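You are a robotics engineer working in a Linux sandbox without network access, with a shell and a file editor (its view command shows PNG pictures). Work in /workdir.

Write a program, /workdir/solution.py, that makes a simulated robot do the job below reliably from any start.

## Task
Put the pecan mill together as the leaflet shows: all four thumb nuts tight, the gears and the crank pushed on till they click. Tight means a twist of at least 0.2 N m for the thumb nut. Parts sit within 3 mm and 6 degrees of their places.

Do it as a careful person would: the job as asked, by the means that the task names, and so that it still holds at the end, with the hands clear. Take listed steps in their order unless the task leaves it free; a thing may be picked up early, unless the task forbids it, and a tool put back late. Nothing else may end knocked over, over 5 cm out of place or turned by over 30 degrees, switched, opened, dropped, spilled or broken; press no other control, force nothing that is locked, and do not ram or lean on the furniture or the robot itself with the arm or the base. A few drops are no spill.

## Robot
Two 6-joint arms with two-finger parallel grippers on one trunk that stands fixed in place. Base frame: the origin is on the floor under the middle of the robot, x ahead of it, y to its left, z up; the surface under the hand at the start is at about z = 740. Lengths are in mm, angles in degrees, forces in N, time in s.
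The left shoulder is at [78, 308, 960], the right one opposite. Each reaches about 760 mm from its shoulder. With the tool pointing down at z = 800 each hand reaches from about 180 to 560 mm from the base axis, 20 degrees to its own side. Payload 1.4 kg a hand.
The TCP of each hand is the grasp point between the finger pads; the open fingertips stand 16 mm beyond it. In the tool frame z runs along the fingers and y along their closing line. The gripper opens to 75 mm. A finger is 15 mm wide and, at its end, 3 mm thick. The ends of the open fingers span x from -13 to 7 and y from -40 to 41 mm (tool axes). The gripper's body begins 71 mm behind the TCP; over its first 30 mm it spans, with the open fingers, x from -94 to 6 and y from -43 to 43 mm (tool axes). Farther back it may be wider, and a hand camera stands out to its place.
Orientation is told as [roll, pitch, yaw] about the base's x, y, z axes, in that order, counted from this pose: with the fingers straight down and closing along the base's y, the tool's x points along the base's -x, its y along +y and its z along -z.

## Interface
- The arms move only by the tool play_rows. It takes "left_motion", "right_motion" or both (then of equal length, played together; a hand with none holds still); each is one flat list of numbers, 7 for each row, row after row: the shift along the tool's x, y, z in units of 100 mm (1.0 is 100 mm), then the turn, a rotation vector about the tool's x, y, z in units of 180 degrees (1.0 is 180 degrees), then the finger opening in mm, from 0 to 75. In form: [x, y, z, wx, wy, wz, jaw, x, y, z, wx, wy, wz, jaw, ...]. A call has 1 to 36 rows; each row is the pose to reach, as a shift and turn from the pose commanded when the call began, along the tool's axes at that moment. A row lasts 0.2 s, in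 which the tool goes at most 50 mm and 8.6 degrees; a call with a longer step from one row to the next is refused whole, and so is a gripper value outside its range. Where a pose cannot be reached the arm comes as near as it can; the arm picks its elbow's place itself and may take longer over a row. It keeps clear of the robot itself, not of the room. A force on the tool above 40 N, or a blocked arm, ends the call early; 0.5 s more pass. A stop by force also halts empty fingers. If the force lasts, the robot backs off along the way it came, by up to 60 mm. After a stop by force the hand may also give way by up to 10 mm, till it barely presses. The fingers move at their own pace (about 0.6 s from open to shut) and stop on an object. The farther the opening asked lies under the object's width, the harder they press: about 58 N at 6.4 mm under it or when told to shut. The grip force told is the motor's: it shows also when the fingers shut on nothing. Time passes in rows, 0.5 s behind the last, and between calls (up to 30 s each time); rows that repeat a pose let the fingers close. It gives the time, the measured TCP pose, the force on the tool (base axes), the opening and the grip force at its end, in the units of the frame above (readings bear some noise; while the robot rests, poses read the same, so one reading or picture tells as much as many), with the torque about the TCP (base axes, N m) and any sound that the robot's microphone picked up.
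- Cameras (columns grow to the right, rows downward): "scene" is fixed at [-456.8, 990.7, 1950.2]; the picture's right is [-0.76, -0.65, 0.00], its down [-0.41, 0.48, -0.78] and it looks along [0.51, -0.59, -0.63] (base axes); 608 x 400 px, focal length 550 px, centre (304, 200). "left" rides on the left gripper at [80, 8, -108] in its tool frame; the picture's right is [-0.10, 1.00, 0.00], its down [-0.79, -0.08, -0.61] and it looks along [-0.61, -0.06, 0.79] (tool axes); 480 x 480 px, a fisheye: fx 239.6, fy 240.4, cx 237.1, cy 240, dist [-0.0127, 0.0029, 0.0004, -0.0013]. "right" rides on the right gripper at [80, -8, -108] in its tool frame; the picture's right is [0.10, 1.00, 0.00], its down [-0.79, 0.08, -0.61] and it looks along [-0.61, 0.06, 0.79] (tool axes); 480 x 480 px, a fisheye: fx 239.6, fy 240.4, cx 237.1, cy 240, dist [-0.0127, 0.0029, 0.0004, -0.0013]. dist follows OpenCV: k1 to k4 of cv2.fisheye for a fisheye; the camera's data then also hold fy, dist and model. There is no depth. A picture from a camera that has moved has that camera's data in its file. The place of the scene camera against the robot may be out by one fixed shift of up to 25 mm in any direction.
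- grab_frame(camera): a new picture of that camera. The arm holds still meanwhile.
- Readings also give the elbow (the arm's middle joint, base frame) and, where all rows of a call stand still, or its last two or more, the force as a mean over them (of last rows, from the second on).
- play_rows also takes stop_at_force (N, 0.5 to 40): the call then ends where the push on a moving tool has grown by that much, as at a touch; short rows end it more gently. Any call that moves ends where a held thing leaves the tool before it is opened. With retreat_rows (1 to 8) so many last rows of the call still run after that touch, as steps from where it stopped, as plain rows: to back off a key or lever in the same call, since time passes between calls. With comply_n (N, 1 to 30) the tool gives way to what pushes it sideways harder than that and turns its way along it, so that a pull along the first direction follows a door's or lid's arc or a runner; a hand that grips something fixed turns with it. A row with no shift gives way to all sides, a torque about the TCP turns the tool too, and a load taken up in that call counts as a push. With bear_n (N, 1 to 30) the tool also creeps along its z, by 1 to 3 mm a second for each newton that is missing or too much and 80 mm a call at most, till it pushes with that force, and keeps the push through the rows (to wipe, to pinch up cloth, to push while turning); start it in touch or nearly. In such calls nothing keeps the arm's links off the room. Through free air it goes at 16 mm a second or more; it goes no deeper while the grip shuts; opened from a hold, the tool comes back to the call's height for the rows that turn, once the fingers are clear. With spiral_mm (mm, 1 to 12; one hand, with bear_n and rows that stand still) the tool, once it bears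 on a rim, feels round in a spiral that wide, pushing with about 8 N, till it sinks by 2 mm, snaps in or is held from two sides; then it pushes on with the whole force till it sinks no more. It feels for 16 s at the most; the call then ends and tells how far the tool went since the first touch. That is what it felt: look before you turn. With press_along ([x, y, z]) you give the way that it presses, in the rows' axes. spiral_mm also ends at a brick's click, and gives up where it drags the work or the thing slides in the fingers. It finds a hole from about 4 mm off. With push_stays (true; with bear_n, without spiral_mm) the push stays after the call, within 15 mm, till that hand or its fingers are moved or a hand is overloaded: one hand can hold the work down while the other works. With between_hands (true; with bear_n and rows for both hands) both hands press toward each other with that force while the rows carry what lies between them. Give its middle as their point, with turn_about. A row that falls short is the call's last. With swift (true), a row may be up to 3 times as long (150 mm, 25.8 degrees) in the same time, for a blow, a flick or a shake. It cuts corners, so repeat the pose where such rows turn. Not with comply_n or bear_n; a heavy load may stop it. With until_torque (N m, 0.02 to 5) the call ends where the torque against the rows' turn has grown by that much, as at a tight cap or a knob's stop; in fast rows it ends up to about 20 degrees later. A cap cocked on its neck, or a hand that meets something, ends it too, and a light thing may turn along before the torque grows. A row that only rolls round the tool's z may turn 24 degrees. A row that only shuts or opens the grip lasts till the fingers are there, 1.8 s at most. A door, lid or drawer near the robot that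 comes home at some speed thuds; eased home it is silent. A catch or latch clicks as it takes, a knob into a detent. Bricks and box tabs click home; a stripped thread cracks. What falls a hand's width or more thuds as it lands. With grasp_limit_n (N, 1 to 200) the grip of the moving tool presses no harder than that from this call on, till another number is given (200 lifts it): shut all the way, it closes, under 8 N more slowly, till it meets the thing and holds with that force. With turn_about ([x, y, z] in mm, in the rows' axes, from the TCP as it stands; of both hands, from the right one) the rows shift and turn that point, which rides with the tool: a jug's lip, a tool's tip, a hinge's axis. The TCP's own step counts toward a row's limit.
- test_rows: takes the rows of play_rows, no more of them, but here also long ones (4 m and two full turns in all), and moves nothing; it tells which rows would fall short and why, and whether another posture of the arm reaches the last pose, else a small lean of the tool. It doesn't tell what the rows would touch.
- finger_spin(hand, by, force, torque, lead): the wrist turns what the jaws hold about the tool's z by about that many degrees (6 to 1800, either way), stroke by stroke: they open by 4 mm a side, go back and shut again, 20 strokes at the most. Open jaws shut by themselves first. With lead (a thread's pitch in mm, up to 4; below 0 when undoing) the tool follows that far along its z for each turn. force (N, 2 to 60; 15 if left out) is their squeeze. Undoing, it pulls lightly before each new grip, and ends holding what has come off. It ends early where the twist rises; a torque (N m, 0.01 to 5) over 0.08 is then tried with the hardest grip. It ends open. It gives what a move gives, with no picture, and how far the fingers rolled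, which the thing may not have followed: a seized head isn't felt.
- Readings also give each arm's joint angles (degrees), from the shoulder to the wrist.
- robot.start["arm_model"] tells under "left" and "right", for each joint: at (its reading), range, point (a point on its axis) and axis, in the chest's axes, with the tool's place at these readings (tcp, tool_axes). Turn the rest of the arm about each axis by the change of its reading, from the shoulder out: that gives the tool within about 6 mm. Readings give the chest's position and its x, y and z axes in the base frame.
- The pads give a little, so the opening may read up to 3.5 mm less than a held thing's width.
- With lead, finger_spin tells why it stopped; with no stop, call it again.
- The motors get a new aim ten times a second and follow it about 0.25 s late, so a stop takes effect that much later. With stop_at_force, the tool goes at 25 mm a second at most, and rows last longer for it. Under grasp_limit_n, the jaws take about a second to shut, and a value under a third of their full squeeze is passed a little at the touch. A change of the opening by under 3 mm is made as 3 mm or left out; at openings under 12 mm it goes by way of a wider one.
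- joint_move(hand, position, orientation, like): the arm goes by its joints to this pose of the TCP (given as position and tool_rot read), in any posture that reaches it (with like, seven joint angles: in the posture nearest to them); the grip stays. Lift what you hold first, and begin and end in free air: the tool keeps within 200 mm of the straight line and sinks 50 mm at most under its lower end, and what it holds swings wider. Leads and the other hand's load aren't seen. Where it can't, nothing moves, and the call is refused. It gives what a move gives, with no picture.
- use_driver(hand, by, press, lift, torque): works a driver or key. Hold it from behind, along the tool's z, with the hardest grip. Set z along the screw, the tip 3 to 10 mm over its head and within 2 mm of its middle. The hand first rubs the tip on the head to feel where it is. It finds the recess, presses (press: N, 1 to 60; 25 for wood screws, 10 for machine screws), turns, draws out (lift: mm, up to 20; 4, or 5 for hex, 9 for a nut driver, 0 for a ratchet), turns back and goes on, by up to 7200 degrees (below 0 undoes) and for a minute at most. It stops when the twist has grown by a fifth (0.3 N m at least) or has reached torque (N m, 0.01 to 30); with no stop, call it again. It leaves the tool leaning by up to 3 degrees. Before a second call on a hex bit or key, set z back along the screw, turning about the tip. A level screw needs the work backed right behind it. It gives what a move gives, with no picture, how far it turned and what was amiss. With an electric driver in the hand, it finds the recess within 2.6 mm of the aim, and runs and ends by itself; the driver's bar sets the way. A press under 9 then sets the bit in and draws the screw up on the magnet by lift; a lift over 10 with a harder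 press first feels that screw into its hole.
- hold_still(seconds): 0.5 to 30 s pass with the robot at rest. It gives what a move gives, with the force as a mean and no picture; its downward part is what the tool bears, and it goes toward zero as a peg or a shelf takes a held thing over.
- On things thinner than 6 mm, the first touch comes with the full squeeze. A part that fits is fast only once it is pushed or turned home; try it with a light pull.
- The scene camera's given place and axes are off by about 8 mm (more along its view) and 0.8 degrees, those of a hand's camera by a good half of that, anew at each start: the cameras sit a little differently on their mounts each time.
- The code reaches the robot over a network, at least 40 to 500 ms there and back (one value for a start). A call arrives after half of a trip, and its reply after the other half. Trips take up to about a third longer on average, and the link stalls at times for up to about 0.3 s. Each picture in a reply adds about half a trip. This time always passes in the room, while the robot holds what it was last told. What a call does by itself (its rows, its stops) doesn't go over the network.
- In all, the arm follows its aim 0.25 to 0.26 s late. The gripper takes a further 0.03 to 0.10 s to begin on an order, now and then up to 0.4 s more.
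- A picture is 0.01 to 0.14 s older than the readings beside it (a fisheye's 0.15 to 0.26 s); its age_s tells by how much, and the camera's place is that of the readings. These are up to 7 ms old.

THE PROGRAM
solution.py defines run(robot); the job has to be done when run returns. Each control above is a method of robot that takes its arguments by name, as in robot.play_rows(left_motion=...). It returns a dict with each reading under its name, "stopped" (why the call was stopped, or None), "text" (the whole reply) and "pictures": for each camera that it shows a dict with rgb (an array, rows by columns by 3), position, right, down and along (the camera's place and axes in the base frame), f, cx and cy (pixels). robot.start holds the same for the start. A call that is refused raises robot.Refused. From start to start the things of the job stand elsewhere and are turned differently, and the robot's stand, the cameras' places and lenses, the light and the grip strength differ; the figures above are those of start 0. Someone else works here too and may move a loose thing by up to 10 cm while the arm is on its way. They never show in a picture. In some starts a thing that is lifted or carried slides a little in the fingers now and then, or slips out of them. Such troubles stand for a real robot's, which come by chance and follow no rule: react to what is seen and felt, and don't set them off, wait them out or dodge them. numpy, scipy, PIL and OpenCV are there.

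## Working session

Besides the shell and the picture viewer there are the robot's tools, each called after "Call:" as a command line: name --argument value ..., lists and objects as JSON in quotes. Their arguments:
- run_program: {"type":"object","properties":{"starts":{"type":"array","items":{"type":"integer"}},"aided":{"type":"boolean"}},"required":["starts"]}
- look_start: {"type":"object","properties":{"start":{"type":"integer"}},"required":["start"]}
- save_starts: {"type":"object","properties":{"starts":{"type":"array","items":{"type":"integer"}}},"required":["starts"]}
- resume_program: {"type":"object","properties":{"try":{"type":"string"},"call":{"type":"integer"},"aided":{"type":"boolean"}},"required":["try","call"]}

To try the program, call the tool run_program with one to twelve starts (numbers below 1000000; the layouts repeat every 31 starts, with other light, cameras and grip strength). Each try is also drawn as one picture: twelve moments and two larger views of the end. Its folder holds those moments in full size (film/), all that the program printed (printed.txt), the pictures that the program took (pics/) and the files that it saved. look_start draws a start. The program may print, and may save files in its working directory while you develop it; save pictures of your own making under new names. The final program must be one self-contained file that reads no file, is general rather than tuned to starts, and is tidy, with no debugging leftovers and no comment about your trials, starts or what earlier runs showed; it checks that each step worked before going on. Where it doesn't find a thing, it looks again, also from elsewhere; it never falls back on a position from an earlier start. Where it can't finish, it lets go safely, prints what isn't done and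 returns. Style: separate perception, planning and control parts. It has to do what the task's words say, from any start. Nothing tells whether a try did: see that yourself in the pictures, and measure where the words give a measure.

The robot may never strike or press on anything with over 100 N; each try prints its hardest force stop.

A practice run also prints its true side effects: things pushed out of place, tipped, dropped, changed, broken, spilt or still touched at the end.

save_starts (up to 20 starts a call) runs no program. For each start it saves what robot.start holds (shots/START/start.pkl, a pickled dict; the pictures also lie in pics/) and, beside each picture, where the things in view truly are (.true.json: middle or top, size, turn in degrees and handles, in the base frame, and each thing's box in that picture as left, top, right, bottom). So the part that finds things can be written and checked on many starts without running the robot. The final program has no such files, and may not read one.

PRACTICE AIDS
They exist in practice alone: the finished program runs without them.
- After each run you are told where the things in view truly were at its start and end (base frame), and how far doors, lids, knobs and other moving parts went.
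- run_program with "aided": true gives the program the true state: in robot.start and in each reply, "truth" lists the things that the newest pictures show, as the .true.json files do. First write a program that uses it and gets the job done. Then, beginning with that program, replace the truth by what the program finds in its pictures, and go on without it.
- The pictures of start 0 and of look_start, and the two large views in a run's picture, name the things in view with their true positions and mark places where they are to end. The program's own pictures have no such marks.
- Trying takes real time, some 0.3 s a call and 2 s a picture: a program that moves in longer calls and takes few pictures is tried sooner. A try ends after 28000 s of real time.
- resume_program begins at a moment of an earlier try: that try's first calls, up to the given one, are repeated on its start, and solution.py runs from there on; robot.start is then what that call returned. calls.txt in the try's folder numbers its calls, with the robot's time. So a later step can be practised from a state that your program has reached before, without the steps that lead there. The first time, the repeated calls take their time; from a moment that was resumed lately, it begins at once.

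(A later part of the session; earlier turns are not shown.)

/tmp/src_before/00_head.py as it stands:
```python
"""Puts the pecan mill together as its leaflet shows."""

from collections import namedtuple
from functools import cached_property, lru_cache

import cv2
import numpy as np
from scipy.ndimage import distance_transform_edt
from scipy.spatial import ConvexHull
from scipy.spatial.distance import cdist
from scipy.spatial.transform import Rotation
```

```bash
cd /workdir; cat src/00_head.py src/10_geometry.py src/20_shapes.py src/25_parts.py src/44_sights.py
```

```text
"""Puts the pecan mill together as its leaflet shows."""

from collections import namedtuple
from contextlib import suppress
from functools import cached_property, lru_cache

import cv2
import numpy as np
from scipy.ndimage import distance_transform_edt
from scipy.spatial import ConvexHull
from scipy.spatial.distance import cdist
from scipy.spatial.transform import Rotation
# ---------------------------------------------------------------- geometry

X, Y, Z = np.eye(3)


def unit(v):
    v = np.asarray(v, float)
    return v / (np.linalg.norm(v, axis=-1, keepdims=True) + 1e-12)


def turn(axis, degrees):
    """Rotation matrix about an axis."""
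    return Rotation.from_rotvec(unit(axis) * np.radians(degrees)).as_matrix()


def pose(position=(0, 0, 0), rotation=None):
    t = np.eye(4)
    t[:3, 3] = position
    if rotation is not None:
        t[:3, :3] = rotation
    return t


def shift(x=0.0, y=0.0, z=0.0):
    return pose((x, y, z))


def spin(axis, degrees):
    return pose(rotation=turn(axis, degrees))


def inv(t):
    return np.linalg.inv(t)


def apply(t, points):
    return np.asarray(points, float) @ t[:3, :3].T + t[:3, 3]


def step_pose(step):
    """Pose from six numbers: a shift in mm and a rotation vector in degrees."""
    return pose(step[:3], Rotation.from_rotvec(np.radians(step[3:])).as_matrix())


def pose_step(t):
    twisted = (t[..., [2, 0, 1], [1, 2, 0]] - t[..., [1, 2, 0], [2, 0, 1]]) / 2
    angle = np.arctan2(np.linalg.norm(twisted, axis=-1), (np.einsum("...ii", t) - 2) / 2)
    return np.concatenate([t[..., :3, 3], np.degrees(angle)[..., None] * unit(twisted + 1e-9)], axis=-1)


def gap(a, b):
    """Distance and angle between two poses."""
    step = pose_step(inv(a) @ b)
    return np.linalg.norm(step[..., :3], axis=-1), np.linalg.norm(step[..., 3:], axis=-1)


def blend(a, b, share):
    return a @ step_pose(pose_step(inv(a) @ b) * share)


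def skew(v):
    return np.array([[0, -v[2], v[1]], [v[2], 0, -v[0]], [-v[1], v[0], 0]])


def adjoint(t):
    """Carries a small step from the axes of pose t into the axes that t is given in."""
    r = t[:3, :3]
    return np.block([[r, np.radians(1) * skew(t[:3, 3]) @ r], [np.zeros((3, 3)), r]])


def spread(*sigmas):
    return np.diag(np.square(np.array(sigmas, float)))


def flat_pose(x, y, yaw, z=0.0):
    return pose((x, y, z), turn(Z, yaw))


def yaw_of(t):
    return np.degrees(np.arctan2(t[1, 0] - t[0, 1], t[0, 0] + t[1, 1]))


def heading(v):
    return np.degrees(np.arctan2(v[1], v[0]))


def wrap(degrees, period=360.0):
    return (degrees + period / 2) % period - period / 2
# ---------------------------------------------------------------- shapes

class Piece:
    """A convex solid (its face planes), with its sharp edges and its round limbs."""

    def __init__(self, corners=None, edges=(), limbs=(), paint=None):
        self.paint = paint
        self.corners = np.zeros((0, 3)) if corners is None else np.array(corners, float)
        self.edges = np.array(edges, float).reshape(-1, 2, 3)
        self.limbs = np.array(limbs, float).reshape(-1, 8)

    def planes(self):
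        faces = ConvexHull(self.corners).equations
        return faces[np.unique(faces.round(4) + 0.0, axis=0, return_index=True)[1]]

    def moved(self, t):
        limbs = np.c_[apply(t, self.limbs[:, :3]), self.limbs[:, 3:6] @ t[:3, :3].T, self.limbs[:, 6:]]
        return Piece(apply(t, self.corners), apply(t, self.edges), limbs, self.paint)


def painted(paint, *pieces):
    return [Piece(piece.corners, piece.edges, piece.limbs, paint) for piece in pieces]


def loop(points):
    return list(zip(points, np.roll(points, -1, axis=0)))


def prism(foot, top):
    return Piece(list(foot) + list(top), loop(foot) + loop(top) + list(zip(foot, top)))


def box(xs, ys, zs):
    plan = [(xs[0], ys[0]), (xs[1], ys[0]), (xs[1], ys[1]), (xs[0], ys[1])]
    return prism(*[[(x, y, z) for x, y in plan] for z in zs])


def circle(radius, z, count=24, centre=(0, 0), arc=(0, 360)):
    angles = np.radians(np.linspace(*arc, count + 1))
    return np.c_[centre[0] + radius * np.cos(angles), centre[1] + radius * np.sin(angles), np.full(count + 1, z)]


def line(points):
    """An edge that belongs to no solid of its own, such as the rim of a hole."""
    return Piece(edges=list(zip(points[:-1], points[1:])))


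def barrel(radius, zs, centre=(0, 0), top_radius=None, rims=(True, True)):
    """A cylinder or a cone's stump along z."""
    radii = (radius, radius if top_radius is None else top_radius)
    count = int(np.clip(3 * max(radii), 12, 48))
    edges = [e for r, z, rim in zip(radii, zs, rims) if rim for e in line(circle(r, z, count, centre)).edges]
    rungs = max(1, round(abs(zs[1] - zs[0]) / 3))
    slope = (radii[1] - radii[0]) / (zs[1] - zs[0])
    limbs = [(*centre, zs[0] + (zs[1] - zs[0]) * s, 0, 0, 1, radii[0] + (radii[1] - radii[0]) * s, slope)
             for s in (np.arange(rungs) + 0.5) / rungs]
    return Piece(np.vstack([circle(r, z, 12, centre)[:-1] for r, z in zip(radii, zs)]), edges, limbs)


class Shape:
    """A rigid thing made of pieces: it tells what it hides and where its edges run."""

    def __init__(self, pieces, pitch=3.0):
        self.pieces = pieces
        solids = [p.planes() for p in pieces if len(p.corners)]
        self.planes = np.vstack(solids)
        self.first = np.cumsum([0] + [len(s) for s in solids[:-1]])
        self.corners = np.vstack([p.corners for p in pieces])
        self.centre = (self.corners.min(0) + self.corners.max(0)) / 2
        self.radius = np.linalg.norm(self.corners - self.centre, axis=1).max()
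        self.limbs = np.vstack([p.limbs for p in pieces])
        self.edges = np.vstack([p.edges for p in pieces])
        spans = self.edges[:, 1] - self.edges[:, 0]
        counts = np.maximum(1, np.round(np.linalg.norm(spans, axis=1) / pitch)).astype(int)
        index = np.repeat(np.arange(len(counts)), counts)
        share = (np.arange(len(index)) - (np.cumsum(counts) - counts)[index] + 0.5) / counts[index]
        points, tangents = self.edges[index, 0] + spans[index] * share[:, None], unit(spans[index])
        marks = np.concatenate([np.full(len(p.edges), not len(p.corners)) for p in pieces])[index]
        keep = marks | self._creased(points, tangents) if len(points) else marks
        self.points, self.tangents, self.index, self.share = points[keep], tangents[keep], index[keep], share[keep]

    def _creased(self, points, tangents):
        """False where an edge is buried in another piece or lies flush with it."""
        u = unit(np.cross(tangents, (0.31, 0.57, 0.76)))
        v = np.cross(tangents, u)
        angles = np.linspace(0, 2 * np.pi, 24, endpoint=False)
        filled = np.mean([self.depth(points + 0.3 * (np.cos(a) * u + np.sin(a) * v)) < 1e-6 for a in angles], axis=0)
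        return (abs(filled - 0.5) > 0.05) & (filled < 0.93)

    def depth(self, points):
        """About the distance of points from the shape; below zero inside."""
        heights = points @ self.planes[:, :3].T + self.planes[:, 3]
        return np.maximum.reduceat(heights, self.first, axis=1).min(axis=1)

    def hides(self, points, eye, margin=-0.15):
        """Which points lie behind the shape, grown by the margin, as seen from the eye."""
        there = points @ self.planes[:, :3].T + self.planes[:, 3] - margin
        here = self.planes[:, :3] @ eye + self.planes[:, 3] - margin
        rate = there - here
        cut = -here / np.where(abs(rate) < 1e-9, 1e-9, rate)
        enter = np.maximum.reduceat(np.where(rate < 0, cut, 0.0), self.first, axis=1)
        leave = np.minimum.reduceat(np.where(rate >= 0, cut, 1.0), self.first, axis=1)
        return (np.maximum(enter, 0) < np.minimum(leave, 1)).any(axis=1)

    def outline(self, eye):
        """Points and tangents of all edges and limbs, for an eye given in the shape's axes."""
        centre, axis, radius, slope = np.split(self.limbs, [3, 6, 7], axis=1)
        along = np.sum((eye - centre) * axis, axis=1, keepdims=True)
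        across = eye - centre - along * axis
        cosine = (radius + slope * along) / (np.linalg.norm(across, axis=1, keepdims=True) + 1e-9)
        seen = abs(cosine[:, 0]) < 0.95
        points, tangents = [self.points], [self.tangents]
        for side in (1, -1):
            out = cosine * unit(across) + side * np.sqrt(np.maximum(0, 1 - cosine ** 2)) * np.cross(axis, unit(across))
            points.append((centre + radius * out)[seen])
            tangents.append(unit(axis + slope * out)[seen])
        return np.vstack(points), np.vstack(tangents)
# ---------------------------------------------------------------- the kit and the hand
# The mill's axes: origin on the bench under the rollers' gap, x along the mill, -y to its front, z up.

TABLE = 740.0
FLOOR, SILL, TOP, STUD_TOP = 5.5, 89.3, 149.4, 169.2
SLOT_Y, AXLE_X, AXLE_Z, PLATE = 44.0, 20.0, 114.2, 4.0
STUDS = [(x, y) for y in (44.0, -44.0) for x in (-74.0, 74.0)]
LEVEL = spin(X, 90)  # lays a z axis level, pointing to the front
SIGNS = (1, -1)


def frame_pieces():
    pieces = [box((-100, 100), (-76, 64), (2, FLOOR)), box((-40, 40), (-53, -35), (54.5, SILL)),
              box((-40, 40), (35, 53), (FLOOR, SILL))]
    for i in SIGNS:
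        pieces.append(box((i * 44, i * 50), (-35, 35), (FLOOR, TOP)))
        for j in SIGNS:
            pieces += [box((i * 40, i * 88), (j * 35, j * 53), (FLOOR, TOP)),
                       box((i * 34.7, i * 40), (j * 49.5, j * 53), (SILL, TOP)),
                       box((i * 34.7, i * 40), (j * 35, j * 38.5), (SILL, TOP))]
    return pieces + [barrel(2.7, (TOP, STUD_TOP), stud) for stud in STUDS]


def bearing_pieces(paint, height, notched_on_top):
    notched, plain, sense = (height, 0, -1) if notched_on_top else (0, height, 1)
    arcs = [circle(5.6, 0, 6, (x, notched), (0, 180 * sense))[:, :2] for x in (AXLE_X, -AXLE_X)]
    face = np.vstack([(-39, plain), (39, plain), (39, notched), *arcs, (-39, notched), (-39, plain)])
    edges = [line(np.insert(face, 1, y, axis=1)) for y in (-5, 5)]
    edges += [line([(x, -5, z), (x, 5, z)]) for x, z in face[:-1] if abs(z - notched) < 0.1 or z == plain]
    return [Piece(box((-39, 39), (-5, 5), (0, height)).corners, paint=paint)] + edges


def box_pieces():
    walls = [box((-35.5, 35.5), ys, (2, 42)) for ys in ((-41, -37.8), (54.8, 58))]
    walls += [box((i * 32.3, i * 35.5), (-37.8, 54.8), (2, 42)) for i in SIGNS]
    knob = [barrel(3.2, (41, 50), (0, 21)).moved(LEVEL), barrel(7.5, (50, 58.3), (0, 21)).moved(LEVEL)]
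    return painted("wooden", box((-35.5, 35.5), (-41, 58), (0, 2)), *walls) + painted("brass", *knob)


def roller_pieces(paint, crank_end):
    shaft = [barrel(4.8, (-53, -32.4), rims=(True, False)), barrel(4.8, (32.4, 55), rims=(False, False)),
             barrel(3.9, (55, 73), rims=(False, not crank_end))] + [barrel(2.9, (73, 90), rims=(False, True))] * crank_end
    return [piece.moved(LEVEL) for piece in painted(paint, barrel(18, (-32.4, 32.4))) + painted("grey", *shaft)]


def cradle_pieces():
    """What the rollers lie on, in the axes of either roller."""
    return [box((-20, 20), (i * 38, i * 49), (-29, -3)) for i in SIGNS]


def sheet(xs, ys, zs):
    """A thin slab, of which only the upper edges show."""
    slab = box(xs, ys, zs)
    return Piece(slab.corners, slab.edges[4:8])


def hopper_pieces():
    def strip(half, z):
        return np.array([(-half, -half, z), (half, -half, z), (half - 3.2, 3.2 - half, z), (3.2 - half, 3.2 - half, z)])

    walls = [prism(strip(29, PLATE), strip(39.1, 59.5)).moved(spin(Z, 90 * k)) for k in range(4)]
    holes = [line(circle(3.6, PLATE, 12, stud)) for stud in STUDS] + [line(circle(19.7, PLATE))]
    return painted("grey", sheet((-88, 88), (-53, 53), (0, PLATE)), *walls) + holes


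def guard_pieces():
    bars = [sheet((-25, 25), (y - 2, y + 2), (0, 4)).moved(spin(Z, a)) for y in (-23, 0, 23) for a in (0, 90)]
    return painted("white", barrel(6.8, (27.5, 44.5)), barrel(2.9, (4, 27.5)), *bars)


def lid_pieces():
    return painted("brown", barrel(12, (25, 36)), barrel(6.4, (13, 25))) + [box((-41, 41), (-41, 41), (8.5, 13))]


def gear_pieces(paint):
    return painted(paint, barrel(18.5, (0, 9)), barrel(9.9, (9, 20))) + [line(circle(3.9, 20, 12)), line(circle(21, 9, 40))]


def nut_pieces():
    return painted("black", barrel(12.8, (5, 17))) + [line(circle(2.8, 17, 12))]


def crank_pieces():
    handle = barrel(6.5, (4.5, 29), (0, -59), 10.2, (True, False)), barrel(10.2, (29, 46), (0, -59), 7.8, (False, True))
    return painted("brown", *handle) + painted("grey", barrel(10.6, (0, 16)), box((-6.3, 6.3), (-64, 0), (0.5, 4.5)))


# A finger's sections, in tool axes: z, its sloping back's x, its straight front's x, its thickness.
FINGER = [(15.5, -6, 5, 2.6), (8, -12.5, 6.5, 2.8), (0, -19.3, 7, 3.9), (-10, -25.7, 7, 5.4), (-20, -32.1, 7, 8.6),
          (-30, -40.6, 7, 13), (-40, -49.3, 7, 17.2), (-50, -61.1, 7, 21.3), (-60, -80, 7, 23.7)]


@lru_cache(maxsize=64)
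def hand_shape(jaw):
    """The fingers at an opening and the gripper's body, as the hand's own camera sees them."""
    pieces = [Piece(box((-94, 7), (-50, 50), (-101, -62)).corners)]
    for side in SIGNS:
        rings = [np.array([(front, side * (jaw / 2 + relief), z), (front, side * (jaw / 2 + thick), z),
                           (back, side * (jaw / 2 + relief + 2), z), (back, side * (jaw / 2 + relief), z)])
                 for z, back, front, thick in FINGER for relief in [max(0, -20 - z) / 20]]
        pieces += [Piece(np.vstack(pair)) for pair in zip(rings, rings[1:])]
        pieces += [line([r[1] for r in rings[:-1]]), line([r[3] for r in rings[:-2]]), line(rings[0][:2])]
    return Shape(pieces, 1.5)


FRAME, CRADLE = Shape(frame_pieces(), 4.0), Shape(cradle_pieces())
CHEST = Shape([Piece(box((60, 155), (y, y + 110), (825, 895)).corners) for y in range(-440, 440, 110)])
# ---------------------------------------------------------------- perception: taking stock, and close looks

def take_stock(views, wanted, bench, calibration, around=None):
    """Looks for so many parts of each kind, all over the bench or round a spot.

    Returns the finds, and the spots at which something nearly matched.
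    """
    things = bench.things() + [(CHEST, np.eye(4))]
    window = () if around is None else (around[:2] - 220, around[:2] + 220)
    votes, found, doubtful = PaintVotes(views, [things[0], things[-1]], *window), [], []
    for kind, count in wanted.items():
        finds = find_parts(kind, count, votes, views, things, calibration)
        sure = [find for find in finds if find.score > 1]
        found, things = found + sure, things + [(kind.shape, find.place) for find in sure]
        doubtful += [find.place[:3, 3] for find in finds if find.score <= 1]
    return found, doubtful


def settle(finds, calibration):
    """Calibrates the arms on found parts as well, and gives the places that follow."""
    marks = [Landmark(find.place, find.kind.lift) for find in finds]
    for mark, find in zip(marks, finds):
        for view, fit in find.sightings:
            if fit.score > 0.45:
                calibration.add(view, mark, fit)
    calibration.solve(3)
    return [mark.place for mark in marks]


def least_seen(views, bench, count, around=None):
    """The free spots within reach, or round a spot, that the pictures show the worst."""
    grid, things = bench_grid(CELL, TABLE + 10)[:, :, 0], bench.things() + [(CHEST, np.eye(4))]
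    seen = 0.0
    for view in views:
        points = apply(inv(view.camera), grid)
        seen = seen + view.sample(view.project(points), np.uint8(sight_lines(view, things))) / np.linalg.norm(points, axis=-1) ** 4
    near = np.min([np.linalg.norm(CELLS - arm_base(side)[:2], axis=-1) for side in SIGNS], axis=0) < 750
    near &= around is None or np.linalg.norm(CELLS - around[:2], axis=-1) < 170
    taken = np.any([footprint(thing) for thing in things[:-1]], axis=0)
    free = near & (distance_transform_edt(~bench.top) < 120 / CELL) & (distance_transform_edt(~taken) > 12 / CELL)
    seen = np.where(free & (bench.clutter[0][0].depth(grid.reshape(-1, 3) + 40 * Z).reshape(free.shape) > 0), seen, np.inf)
    for _ in range(count):
        spot = grid[np.unravel_index(seen.argmin(), seen.shape)]
        seen = np.where(np.linalg.norm(grid - spot, axis=-1) < 130, np.inf, seen)
        yield spot


def sight_part(view, kind, place, things, doubt):
    """Where a part is, near a place, by one picture from close by; and how well it matches: above 1 is a match."""
    screens = screens_for(view, near_things(things, place[:3, 3]))
    fit = search_shape(view, kind.shape, inv(view.camera) @ place, doubt, screens, 24)
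    score = (fit.score + 0.3 * paint_match(view, kind.shape, fit.place, screens)) / kind.pass_mark
    note(view, f"{kind.name} {score:.2f} {fit.count}", (kind.shape, fit.place, screens))  #D
    return view.camera @ fit.place, score


def sight_held(view, kind, tool, usual):
    """The hand's pose in the axes of the part that it holds, its match, and whether the part has slid in the fingers."""
    guess, carry, screens = inv(tool @ view.arm.mount), adjoint(tool), [view.hand]
    reaches = (4, 3, 2) if kind.shape.radius < 30 else (10, 6, 3, 2)
    best = kept = fit_shape(view, kind.shape, guess, carry @ spread(2, 0.4, 2, 1.5, 4, 1.5) @ carry.T, screens, reaches)
    for angle in (0, 12, -12, 24, -24, 36, -36) if kept.score < 0.85 * usual else ():
        turned = inv(view.arm.mount) @ spin(Y, angle) @ inv(tool)
        slid = search_shape(view, kind.shape, turned, carry @ spread(6, 0.6, 6, 2, 6, 2) @ carry.T, screens, 20)
        best = max(best, slid._replace(score=slid.score - 0.08 - abs(angle) / 600), key=lambda fit: fit.score)
    return inv(view.arm.mount @ best.place), best.score, best is not kept


FRAME_WITH_HOPPER = Shape(frame_pieces() + [piece.moved(shift(z=TOP)) for piece in hopper_pieces()], 4.0)


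def sight_mill(view, bench, calibration, held=(), sideways=3.0, yaw=1.0):
    """Where the mill stands by one picture from close by, and how well it matches."""
    shape = FRAME_WITH_HOPPER if HOPPER_SEAT in bench.seated else FRAME
    screens = screens_for(view, near_things(bench.things(HOPPER_SEAT)[1:], bench.mill[:3, 3]) + list(held))
    guess, doubt = inv(view.camera) @ bench.mill, calibration.doubt(view, bench.mill) + bench_doubt(bench.mill, sideways, 0.5, yaw)
    fit = fit_shape(view, shape, guess, doubt, screens, (8, 5, 3, 2, 2))
    for angle in (0, -4 * yaw, 4 * yaw):
        if fit.score < 0.55:
            start = likely_shifts(view, shape, guess @ spin(Z, angle), screens, 36, 1)[0][0]
            fit = max(fit, fit_shape(view, shape, guess, 4 * doubt, screens, (10, 6, 3, 2, 2), start), key=lambda f: f.score)
    note(view, f"mill {fit.score:.2f} {fit.count}", (shape, fit.place, screens), *[(s, inv(view.camera) @ p, [view.hand]) for s, p in held])  #D
    return view.camera @ fit.place, fit.score
```

```bash
cd /workdir; cat src/30_vision.py src/45_kit.py
```

```text
# ---------------------------------------------------------------- perception: pictures and edge fitting

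def camera_pose(picture):
    axes = np.column_stack([picture[k] for k in ("right", "down", "along")])
    return pose(picture["position"], Rotation.from_matrix(axes).as_matrix())


def pixel_grid(columns, rows):
    return np.dstack(np.meshgrid(np.arange(columns), np.arange(rows)))


class View:
    """One picture of a hand's fisheye. Points are given in the camera's axes: right, down, along."""

    def __init__(self, picture, arm, width):
        self.rgb = cv2.GaussianBlur(np.asarray(picture["rgb"], np.uint8), (0, 0), 0.7)
        self.focal = np.array([picture["f"], picture["fy"]])
        self.centre = np.array([picture["cx"], picture["cy"]])
        self.dist = picture["dist"]
        self.size = np.array(self.rgb.shape[1::-1])
        self.arm, self.joints = arm, solve(arm.side, camera_pose(picture) @ inv(arm.told_mount))
        self.fingers = hand_shape(round(width))

    @property
    def camera(self):
        return self.arm.tool(self.joints) @ self.arm.mount

    @property
    def hand(self):
        """The hand as a screen: a shape, its place in the camera's axes, and a margin."""
        return self.fingers, inv(self.arm.mount), 1.5

    @cached_property
    def open_sight(self):
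        """The pixels that lie within the lens's circle and are not taken by the hand."""
        mask = cv2.dilate(silhouette(self, *self.hand[:2]), np.ones((7, 7))) == 0
        pixels = pixel_grid(*self.size)
        return mask & self.covers(pixels) & (self.rays(pixels) @ self.arm.mount[2, :3] > 0.2)

    def on_plane(self, pixels, z=TABLE):
        """Where the rays of pixels meet a level plane; far away for rays that do not."""
        camera = self.camera
        rays = self.rays(pixels) @ camera[:3, :3].T
        return camera[:3, 3] + rays * ((z - camera[2, 3]) / np.minimum(rays[..., 2:], -0.02))

    @cached_property
    def _tint(self):
        red, green, blue = np.moveaxis(np.log(np.float32(self.rgb) + 8), 2, 0)
        tint = np.dstack([(red + green + blue) / 3, red - green, blue - green])
        coarse, spots = tint[::4, ::4], self.on_plane(pixel_grid(*self.size)[::4, ::4])
        bench = self.open_sight[::4, ::4] & (abs(spots[..., 0] - 550) < 400) & (abs(spots[..., 1]) < 900)
        like = bench & (abs(coarse[..., 1] - 0.27) < 0.22) & (coarse[..., 2] < -0.12)
        wood = np.median(coarse[like | (like.sum() < 50)], axis=0)
        for blur in (14, 7):
            weight = np.float32(bench * np.exp(-0.5 * np.sum(((coarse - wood) / (0.35, 0.05, 0.08)) ** 2, axis=2)))[..., None]
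            wood = cv2.GaussianBlur(coarse * weight, (0, 0), blur) + 0.02 * wood
            wood /= cv2.GaussianBlur(weight, (0, 0), blur)[..., None] + 0.02
        return np.int8(np.clip(60 * (tint - cv2.resize(wood, tuple(self.size))), -127, 127))

    def tint(self, window):
        """How much lighter, redder and bluer than the bench's wood around it each pixel is (logarithms)."""
        return self._tint[window] / np.float32(60)

    def _stretch(self, angle):
        return np.polyval(list(self.dist[::-1]) + [1], angle * angle)

    def project(self, points):
        off = np.hypot(points[..., 0], points[..., 1]) + 1e-9
        angle = np.minimum(np.arctan2(off, points[..., 2]), 1.5)
        return self.centre + self.focal * points[..., :2] * (angle * self._stretch(angle) / off)[..., None]

    def rays(self, pixels):
        flat = (np.asarray(pixels, float) - self.centre) / self.focal
        off = np.linalg.norm(flat, axis=-1, keepdims=True) + 1e-9
        angle = off
        for _ in range(4):
            angle = off / self._stretch(angle)
        return np.concatenate([flat / off * np.sin(angle), np.cos(angle)], axis=-1)

    def covers(self, pixels, border=4):
        inside = np.all((pixels > border) & (pixels < self.size - 1 - border), axis=-1)
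        return inside & (np.linalg.norm((pixels - self.centre) / self.focal, axis=-1) < 1.05)

    def sample(self, pixels, image=None):
        pixels = np.asarray(pixels, np.float32)
        grid = pixels.reshape(pixels.shape[0], -1, 2)
        image = self.rgb if image is None else image
        values = cv2.remap(image, grid[..., 0], grid[..., 1], cv2.INTER_LINEAR, borderMode=cv2.BORDER_REPLICATE)
        return np.float32(values).reshape(pixels.shape[:-1] + image.shape[2:])


def visible_edges(view, shape, place, screens=()):
    """The edge points of a shape at a place (camera axes) that neither it nor the screens hide."""
    eye = inv(place)[:3, 3]
    points, tangents = shape.outline(eye)
    keep = view.covers(view.project(apply(place, points)))
    keep &= abs(np.sum(unit(points - eye) * tangents, axis=1)) < 0.97
    keep[keep] = ~shape.hides(points[keep], eye)
    for screen, at, margin in screens:
        there = inv(at)
        keep[keep] = ~screen.hides(apply(there @ place, points[keep]), there[:3, 3], margin)
    return points[keep], tangents[keep]


def edge_geometry(view, place, points, tangents):
    """Pixels of edge points, the edges' normals there, and how a step of the shape moves them along these."""
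    seen = apply(place, points)
    pixels = view.project(seen)
    rates = np.stack([(view.project(seen + 0.01 * place[:3, k]) - pixels) / 0.01 for k in range(3)], axis=-1)
    along = unit(np.einsum("nij,nj->ni", rates, tangents))
    normals = np.c_[-along[:, 1], along[:, 0]]
    pull = np.einsum("ni,nij->nj", normals, rates)
    return pixels, normals, np.c_[pull, np.radians(1) * np.cross(points, pull)]


def edge_strength(view, pixels, normals, reach):
    """Colour contrast across each edge point at half-pixel offsets along its normal."""
    offsets = np.arange(-2 * reach - 2, 2 * reach + 3) / 2
    along = np.c_[normals[:, 1], -normals[:, 0]]
    lines = pixels[:, None] + normals[:, None] * offsets[None, :, None]
    colours = sum(view.sample(lines + k * along[:, None]) for k in (-1.5, 0, 1.5)) / 3
    change = np.linalg.norm(colours[:, 4:] - colours[:, :-4], axis=-1)
    level = np.linalg.norm(colours.mean(axis=1), axis=-1, keepdims=True)
    return offsets[2:-2], change / (0.5 * level + 40)


def find_edges(view, pixels, normals, reach):
    """For each edge point the offsets of the three strongest picture edges near it, and their weights."""
    offsets, strength = edge_strength(view, pixels, normals, reach)
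    before, middle, after = strength[:, :-2], strength[:, 1:-1], strength[:, 2:]
    peaks = np.where((middle > before) & (middle >= after), middle, 0.0)
    best = np.argsort(-peaks, axis=1)[:, :3]
    rows = np.arange(len(pixels))[:, None]
    fine = 0.25 * (before - after) / np.minimum(before - 2 * middle + after, -1e-6)
    weight = np.clip((peaks[rows, best] - 0.04) / 0.16, 0, None)
    return offsets[1:-1][best] + np.clip(fine[rows, best], -0.25, 0.25), np.minimum(weight, weight ** 0.3)


Fit = namedtuple("Fit", "place score count info")


def fit_shape(view, shape, guess, doubt, screens=(), reaches=(10, 6, 3, 2), start=None):
    """Moves a shape from a guessed place (camera axes; doubt: its covariance) onto the picture's edges."""
    place = guess if start is None else start
    prior = np.linalg.inv(doubt)
    for reach in reaches:
        points, tangents = visible_edges(view, shape, place, screens)
        if len(points) < 8:
            return Fit(guess, 0.0, 0, np.zeros((6, 6)))
        pixels, normals, rates = edge_geometry(view, place, points, tangents)
        offsets, weights = find_edges(view, pixels, normals, reach)
        drift, step = pose_step(inv(guess) @ place), np.zeros(6)
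        trust = min(1.0, 40 / len(points))
        for width in np.geomspace(0.6 * reach, max(0.5, 0.2 * reach), 6):
            misses = offsets - (rates @ step)[:, None]
            votes = weights * np.exp(-0.5 * (misses / width) ** 2)
            votes /= votes.sum(axis=1, keepdims=True) + 0.2
            scale = trust / (0.6 * width) ** 2
            info = scale * rates.T @ (rates * votes.sum(axis=1)[:, None])
            step += np.linalg.solve(info + prior, scale * rates.T @ (votes * misses).sum(axis=1) - prior @ (drift + step))
        place = place @ step_pose(step)
    misses = offsets - (rates @ step)[:, None]
    score = np.mean(np.max(np.minimum(weights, 1) * np.exp(-0.5 * (misses / 0.8) ** 2), axis=1))
    return Fit(place, score, len(points), info)


def silhouette(view, shape, place, pieces=None):
    """The part of the picture that a shape, or some pieces of it, cover."""
    mask = np.zeros(tuple(view.size[::-1]), np.uint8)
    for piece in shape.pieces if pieces is None else pieces:
        if len(piece.corners):
            points = apply(place, np.vstack([piece.corners, piece.edges.mean(axis=1)]))
            if points[:, 2].min() > 5:
                cv2.fillConvexPoly(mask, cv2.convexHull(np.round(8 * view.project(points)).astype(np.int32)), 1, shift=3)
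    return mask


def swing(view, place, shape, by):
    """The place that a shape has if the camera is turned till it shows so many pixels farther."""
    ray = unit(apply(place, shape.centre))
    aim = view.rays(view.project(ray) + by)
    return pose(rotation=Rotation.from_rotvec(np.cross(ray, aim)).as_matrix()) @ place


def slide_onto(view, shape, place, evidence, reach):
    """Slides a shape across the picture to where it covers the most evidence (1 for it, -1 against it)."""
    mask = silhouette(view, shape, place)
    x, y, w, h = cv2.boundingRect(mask)
    if not w:
        return place, 0.0
    window = cv2.getRectSubPix(evidence, (w + 2 * reach, h + 2 * reach), (x + (w - 1) / 2, y + (h - 1) / 2))
    _, best, _, at = cv2.minMaxLoc(cv2.matchTemplate(window, np.float32(mask[y:y + h, x:x + w]), cv2.TM_CCORR))
    return swing(view, place, shape, np.array(at) - reach), best


def contrast_maps(rgb):
    """For eight directions, how surely each pixel lies on an edge across that direction."""
    level = 0.5 * np.linalg.norm(rgb, axis=2) + 40
    across, down = [cv2.Sobel(rgb, -1, *axis, scale=0.25) for axis in ((1, 0), (0, 1))]
    xx, xy, yy = [np.sum(a * b, axis=2) / level ** 2 for a, b in ((across, across), (across, down), (down, down))]
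    along = [c * c * xx + 2 * c * s * xy + s * s * yy for c, s in circle(1, 0, 8, arc=(0, 180))[:-1, :2]]
    maps = np.sqrt(np.maximum(np.float32(along), 0))
    return [cv2.GaussianBlur(m, (0, 0), 1.0) for m in np.clip((maps - np.roll(maps, 4, axis=0) - 0.02) / 0.15, 0, 1)]


def likely_shifts(view, shape, place, screens, reach, count=3):
    """The places, slid across the picture by up to so many pixels, where a shape's edges meet the most contrast, and how much."""
    points, tangents = visible_edges(view, shape, place, screens)
    if len(points) < 8:
        return [(place, 0.0)]
    every = len(points) // 150 + 1
    pixels, normals, _ = edge_geometry(view, place, points[::every], tangents[::every])
    pixels = np.round(pixels).astype(int)
    low, span = pixels.min(axis=0), 2 * reach + 1
    maps = contrast_maps(view.sample(pixel_grid(*np.ptp(pixels, axis=0) + span) + low - reach))
    turns = np.round(np.arctan2(normals[:, 1], normals[:, 0]) / np.pi * len(maps)).astype(int) % len(maps)
    sums = sum(maps[k][y:y + span, x:x + span] for k, (x, y) in zip(turns, pixels - low))
    peaks = np.argwhere(sums >= cv2.dilate(sums, np.ones((5, 5))))
    return [(swing(view, place, shape, (x - reach, y - reach)), sums[y, x] / len(pixels))
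            for y, x in peaks[np.argsort(-sums[tuple(peaks.T)])[:count]]]


def search_shape(view, shape, guess, doubt, screens, reach):
    """Fits a shape that may show up to so many pixels away from where it is guessed."""
    starts = [place for place, _ in likely_shifts(view, shape, guess, screens, reach, 1 + reach // 8)]
    return max((fit_shape(view, shape, guess, doubt, screens, (4, 3, 2), start) for start in starts), key=lambda fit: fit.score)
# ---------------------------------------------------------------- planning: how parts are held and where they go

Grip = namedtuple("Grip", "tool width cost")
Rest = namedtuple("Rest", "place period")  # a part's place over a spot of the bench, and the turn that leaves it alike
SPINS = np.array([spin(Z, a) for a in range(0, 360, 15)])
FINGER_PADS = ((-3, 0, 0), (-1, 0, 8))


def carried(poses, balls):
    """The balls at each of the poses."""
    centres = balls[:, :3] @ poses[..., :3, :3].swapaxes(-1, -2) + poses[..., None, :3, 3]
    return np.concatenate([centres, np.broadcast_to(balls[:, 3:], centres.shape[:-1] + (1,))], axis=-1)


def pinches(spot, closing, width, pads=FINGER_PADS, cost=0.0, either_way=False):
    """Grips with the pads on a spot of a part, closing along an axis, the fingers coming from all round it."""
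    y = unit(closing)
    x = unit(np.cross(y, Z if abs(y[2]) < 0.9 else X))
    base = pose(spot, np.c_[x, y, np.cross(x, y)])
    return [Grip(base @ spin(Z, flip) @ spin(Y, angle) @ shift(*np.negative(pad)), width, cost + pad[2] / 16)
            for flip in ((0, 180) if either_way else (0,)) for angle in range(0, 360, 10) for pad in pads]


class Kind:
    """A kind of part: its shape, the turns that leave it alike, the ways that it can lie, and the grips that it allows."""

    def __init__(self, name, pieces, turns, rests, grips, pass_mark, weight, pitch=2.0, lift=0.3, skew_limit=12):
        self.name, self.shape, self.turns, self.rests = name, Shape(pieces, pitch), np.array(turns), rests
        self.pass_mark, self.weight, self.lift, self.skew_limit = pass_mark, weight, lift, skew_limit
        skin = Shape(pieces, 7.0).outline(1e4 * unit((1, 2, 3)))[0]
        self.balls = np.c_[skin, np.full(len(skin), 1.5)]
        self.grips = [g for g in grips if self._clears(carried(g.tool, hand_balls(g.width + 6)))]
        lying = carried(rests[0].place @ np.array([g.tool for g in self.grips]), hand_balls(40))
        self.handy = (lying[..., 2] - lying[..., 3]).min(axis=1) > 1.5  # the grips that the bench top leaves room for

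    def _clears(self, balls):
        return np.min(self.shape.depth(balls[:, :3]) - balls[:, 3]) > 0.3


@lru_cache(maxsize=None)
def hand_balls(jaw):
    """Balls (x, y, z, radius; tool axes) that fill the fingers, the gripper's body and its camera."""
    balls = []
    sections = np.array(FINGER[::-1])
    for z in (14, 11, 7, 3, -1, -5, -10, -15, -21, -28, -36, -46, -58):
        back, front, thick = [np.interp(z, sections[:, 0], sections[:, k]) for k in (1, 2, 3)]
        for x in np.linspace(back + thick / 2, front - thick / 2, 5):
            balls += [(x, side * (jaw + thick) / 2, z, thick / 2) for side in SIGNS]
    balls += [(x, y, -82, 17) for x in (-82, -56, -30, -5) for y in (-32, -11, 11, 32)]
    balls += [(-44, 0, z, 38) for z in (-110, -135, -166)] + [(x, 0, -110, 13) for x in (5, 20, 35, 50, 65)]
    return np.array(balls + [(80, y, -108, 22) for y in (-8, 8)])


def bearing_kind(paint, height, notched_on_top):
    grips = [g for x, cost in ((0, 0), (-8, 0.3), (8, 0.3), (-32, 2), (32, 2))
             for g in pinches((x, 0, height - 7), Y, 10, ((-3, 0, 8),), cost)]
    grips += [g for x in (-32, 32) for g in pinches((x, 0, height / 2), Z, height, ((0, 0, 12),), 2, True)]
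    rests = [Rest(shift(), 180), Rest(shift(y=height / 2, z=5) @ LEVEL, 360)]
    return Kind(f"{paint} bearing", bearing_pieces(paint, height, notched_on_top), SPINS[::12], rests, grips, 0.76, 0.2,
                lift=3, skew_limit=48)


def roller_kind(name, paint, crank_end):
    ends = [Grip(pose((dx, 0, 24), np.diag([-1, 1, -1])) @ spin(Z, flip), 65, 0) for flip in (0, 180) for dx in (-3, 0, 3)]
    return Kind(name, roller_pieces(paint, crank_end), [spin(Y, a) for a in range(0, 360, 6)],
                [Rest(shift(z=z), 360) for z in (29, 18)], ends + pinches((0, 0, 0), X, 36, ((-3, 0, 2),), 1), 0.63, 3.0, lift=4)


def hopper_kind():
    wall = pinches((0, -35.5, 48), (0, 0.984, 0.179), 3.2, ((-3, 0, 2),), either_way=True)
    grips = wall + [g._replace(tool=spin(Z, 90) @ g.tool) for g in wall]
    return Kind("hopper", hopper_pieces(), SPINS[::12], [Rest(shift(), 180)], grips, 0.7, 3.4, pitch=3)


def box_kind():
    grips = [g for i in SIGNS for g in pinches((i * 33.9, -22, 32), X, 3.2, ((-3, 0, 3),), either_way=True)]
    grips += [g for i in SIGNS for g in pinches((i * 19, -39.4, 32), Y, 3.2, ((-3, 0, 3),), 0.5, either_way=True)]
    return Kind("catch box", box_pieces(), SPINS[:1], [Rest(shift(), 360)], grips, 0.64, 0.8, pitch=3)


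def pushed_box_kind():
    """The catch box with, for grips, the poses in which open fingers touch its front on both sides of the knob, or shut ones the knob."""
    both = [(g, -41, 45) for a in (-25, 0, 25) for g in pinches((0, 0, 24), turn(Y, a) @ X, 36, ((0, 0, 15),), abs(a) / 80, True)]
    shut = [(g, -58.3, 31) for a in range(0, 180, 30) for g in pinches((0, 0, 19), turn(Y, a) @ X, -4, ((0, 0, 15),), 1.2, True)]
    shut += [(g._replace(tool=spin(X, a) @ g.tool), -58.3, 31) for a in (20, 30)
             for g in pinches((0, 0, 19), Y, -4, ((0, 0, 15),), 1.2, True) if g.tool[2, 2] < -0.7]
    pushes = []
    for grip, front, height in both + shut:
        if grip.tool[1, 2] > 0.3 and grip.tool[2, 2] < 0:
            balls = carried(grip.tool, hand_balls(grip.width + 6))
            reach = (balls[:, 1] + balls[:, 3])[balls[:, 2] < height].max()
            pushes.append(Grip(shift(y=front - 0.5 - reach) @ grip.tool, grip.width, grip.cost - 15 / 16))
    return Kind("catch box", box_pieces(), SPINS[:1], [Rest(shift(), 360)], pushes, 0.64, 0.0, pitch=3)


def head_on(grip):
    """True for a grip on a hub that can push hard along the hub's axis."""
    return grip.tool[2, 2] < -0.86 and np.hypot(*grip.tool[:2, 3]) < 12


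def gear_kind(paint, weight):
    grips = [g for g in pinches((0, 0, 16), Y, 20, ((-1, 0, 9), (0, 0, 11), (0, 0, 13))) if head_on(g)]
    return Kind(f"{paint} gear", gear_pieces(paint), SPINS, [Rest(shift(), 0)], grips, 0.72, weight)


def crank_kind():
    rests = [Rest(shift(y=30, z=10.6) @ spin(Y, 90 * i) @ shift(z=-20), 360) for i in SIGNS] + [Rest(shift(y=30), 360)]
    grips = pinches((0, -59, 32), Y, 20, ((-3, 0, 6), (-3, 0, 9)), 1, either_way=True)
    grips += [g for a in (0, 45, 90, 135) for g in pinches((0, 0, 12), turn(Z, a) @ Y, 21, ((0, 0, 10),), either_way=True)]
    return Kind("crank", crank_pieces(), SPINS[:1], rests, grips, 0.76, 0.8)


def frame_kind():
    webs = [g for i in SIGNS for y in (-20, -10, 0, 10, 20) for z in (112, 124, 137)
            for g in pinches((47 * i, y, z), X, 6, ((-3, 0, 0),), (abs(y) + z - 112) / 40, True)]
    walls = [g for x, y in STUDS for z in (115, 135) for g in pinches((x, y, z), Y, 18, ((-3, 0, 0),), 1.5, True)]
    return Kind("mill frame", frame_pieces(), SPINS[:1], [Rest(shift(), 360)], webs + walls, 0.5, 25.0, pitch=4)


def knobbed_kind(name, pieces, height, width):
    grips = [g for a in (0, 30, 60) for g in pinches((0, 0, height), turn(Z, a) @ Y, width)]
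    return Kind(name, pieces, SPINS[::6], [Rest(shift(), 90)], grips, 0.76, 0.3)


MILL, BOX, HOPPER, CRANK = frame_kind(), box_kind(), hopper_kind(), crank_kind()
WHITE, BLUE = bearing_kind("white", 25, True), bearing_kind("blue", 34.5, False)
BLACK_ROLLER, SILVER_ROLLER = roller_kind("black roller", "black", False), roller_kind("silver roller", "silver", True)
ROLLERS = BLACK_ROLLER, SILVER_ROLLER
BLACK_GEAR, BRASS_GEAR = gear_kind("black", 0.3), gear_kind("brass", 1.0)
GUARD, LID = knobbed_kind("finger guard", guard_pieces(), 37, 13.6), knobbed_kind("hopper lid", lid_pieces(), 31, 24)
NUT = Kind("thumb nut", nut_pieces(), SPINS, [Rest(shift(), 0)], pinches((0, 0, 11), Y, 26, ((0, 0, 7), (0, 0, 10))), 0.97, 0.1)
KIT = {BLUE: 2, BRASS_GEAR: 1, BLACK_GEAR: 1, HOPPER: 1, LID: 1, BLACK_ROLLER: 1, SILVER_ROLLER: 1, CRANK: 1, GUARD: 1, NUT: 4,
       BOX: 1, WHITE: 2}  # those that are easiest to tell come first


class Seat:
    """A part's place in the mill's axes, the way that it comes from (up to where it is free), how far short of its
    place it stops before it is screwed or pressed home, the grips that serve, and by how much it must come from above."""

    def __init__(self, kind, place, lead, short=0.0, serves=lambda grip: True, rise=0.0):
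        self.kind, self.place, self.out, self.lead = kind, place, unit(lead), np.linalg.norm(lead) - short
        self.hover = (self.lead + 12) * self.out + rise * Z  # where the hand takes aim
        self.serves, self.serving = serves, np.array([serves(grip) for grip in kind.grips])
        self.twist = 9.0 if kind in (BLACK_GEAR, BRASS_GEAR) else 1.5  # degrees, to and fro, where it catches
        self.stops = shift(*short * self.out) @ place @ (SPINS if kind is CRANK else kind.turns)


BOX_START = Seat(BOX, shift(0, -69, 7.5), -49 * Y, rise=16)
BOX_SEAT = Seat(BOX, shift(0, -22.3, 8), -47 * Y)
BOX_PUSH = Seat(pushed_box_kind(), BOX_SEAT.place, -52 * Y)
WHITE_SEATS = [Seat(WHITE, shift(0, y, SILL), 68 * Z) for y in (SLOT_Y, -SLOT_Y)]
ROLLER_SEATS = [Seat(kind, shift(x, 0, AXLE_Z), 45 * Z) for kind, x in zip(ROLLERS, (-AXLE_X, AXLE_X))]
BLUE_SEATS = [Seat(BLUE, shift(0, y, AXLE_Z), 43 * Z) for y in (SLOT_Y, -SLOT_Y)]
HOPPER_SEAT = Seat(HOPPER, shift(z=TOP), 28 * Z)
NUT_SEATS = [Seat(NUT, shift(x, y, TOP + PLATE + 1), 24 * Z, 7) for x, y in STUDS]
PRESS_SEATS = [Seat(BLACK_GEAR, shift(-AXLE_X, -55, AXLE_Z) @ LEVEL, -26 * Y, 3),
               Seat(BRASS_GEAR, shift(AXLE_X, -55, AXLE_Z) @ LEVEL, -43 * Y, 3),
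               Seat(CRANK, shift(AXLE_X, -75, AXLE_Z) @ LEVEL, -24 * Y, 3, head_on)]
GUARD_SEAT = Seat(GUARD, shift(z=157), 61 * Z)
LID_SEAT = Seat(LID, shift(z=202), 20 * Z)
LEAFLET = [BOX_SEAT, *WHITE_SEATS, *ROLLER_SEATS, *BLUE_SEATS, HOPPER_SEAT, *NUT_SEATS, *PRESS_SEATS, GUARD_SEAT, LID_SEAT]
```

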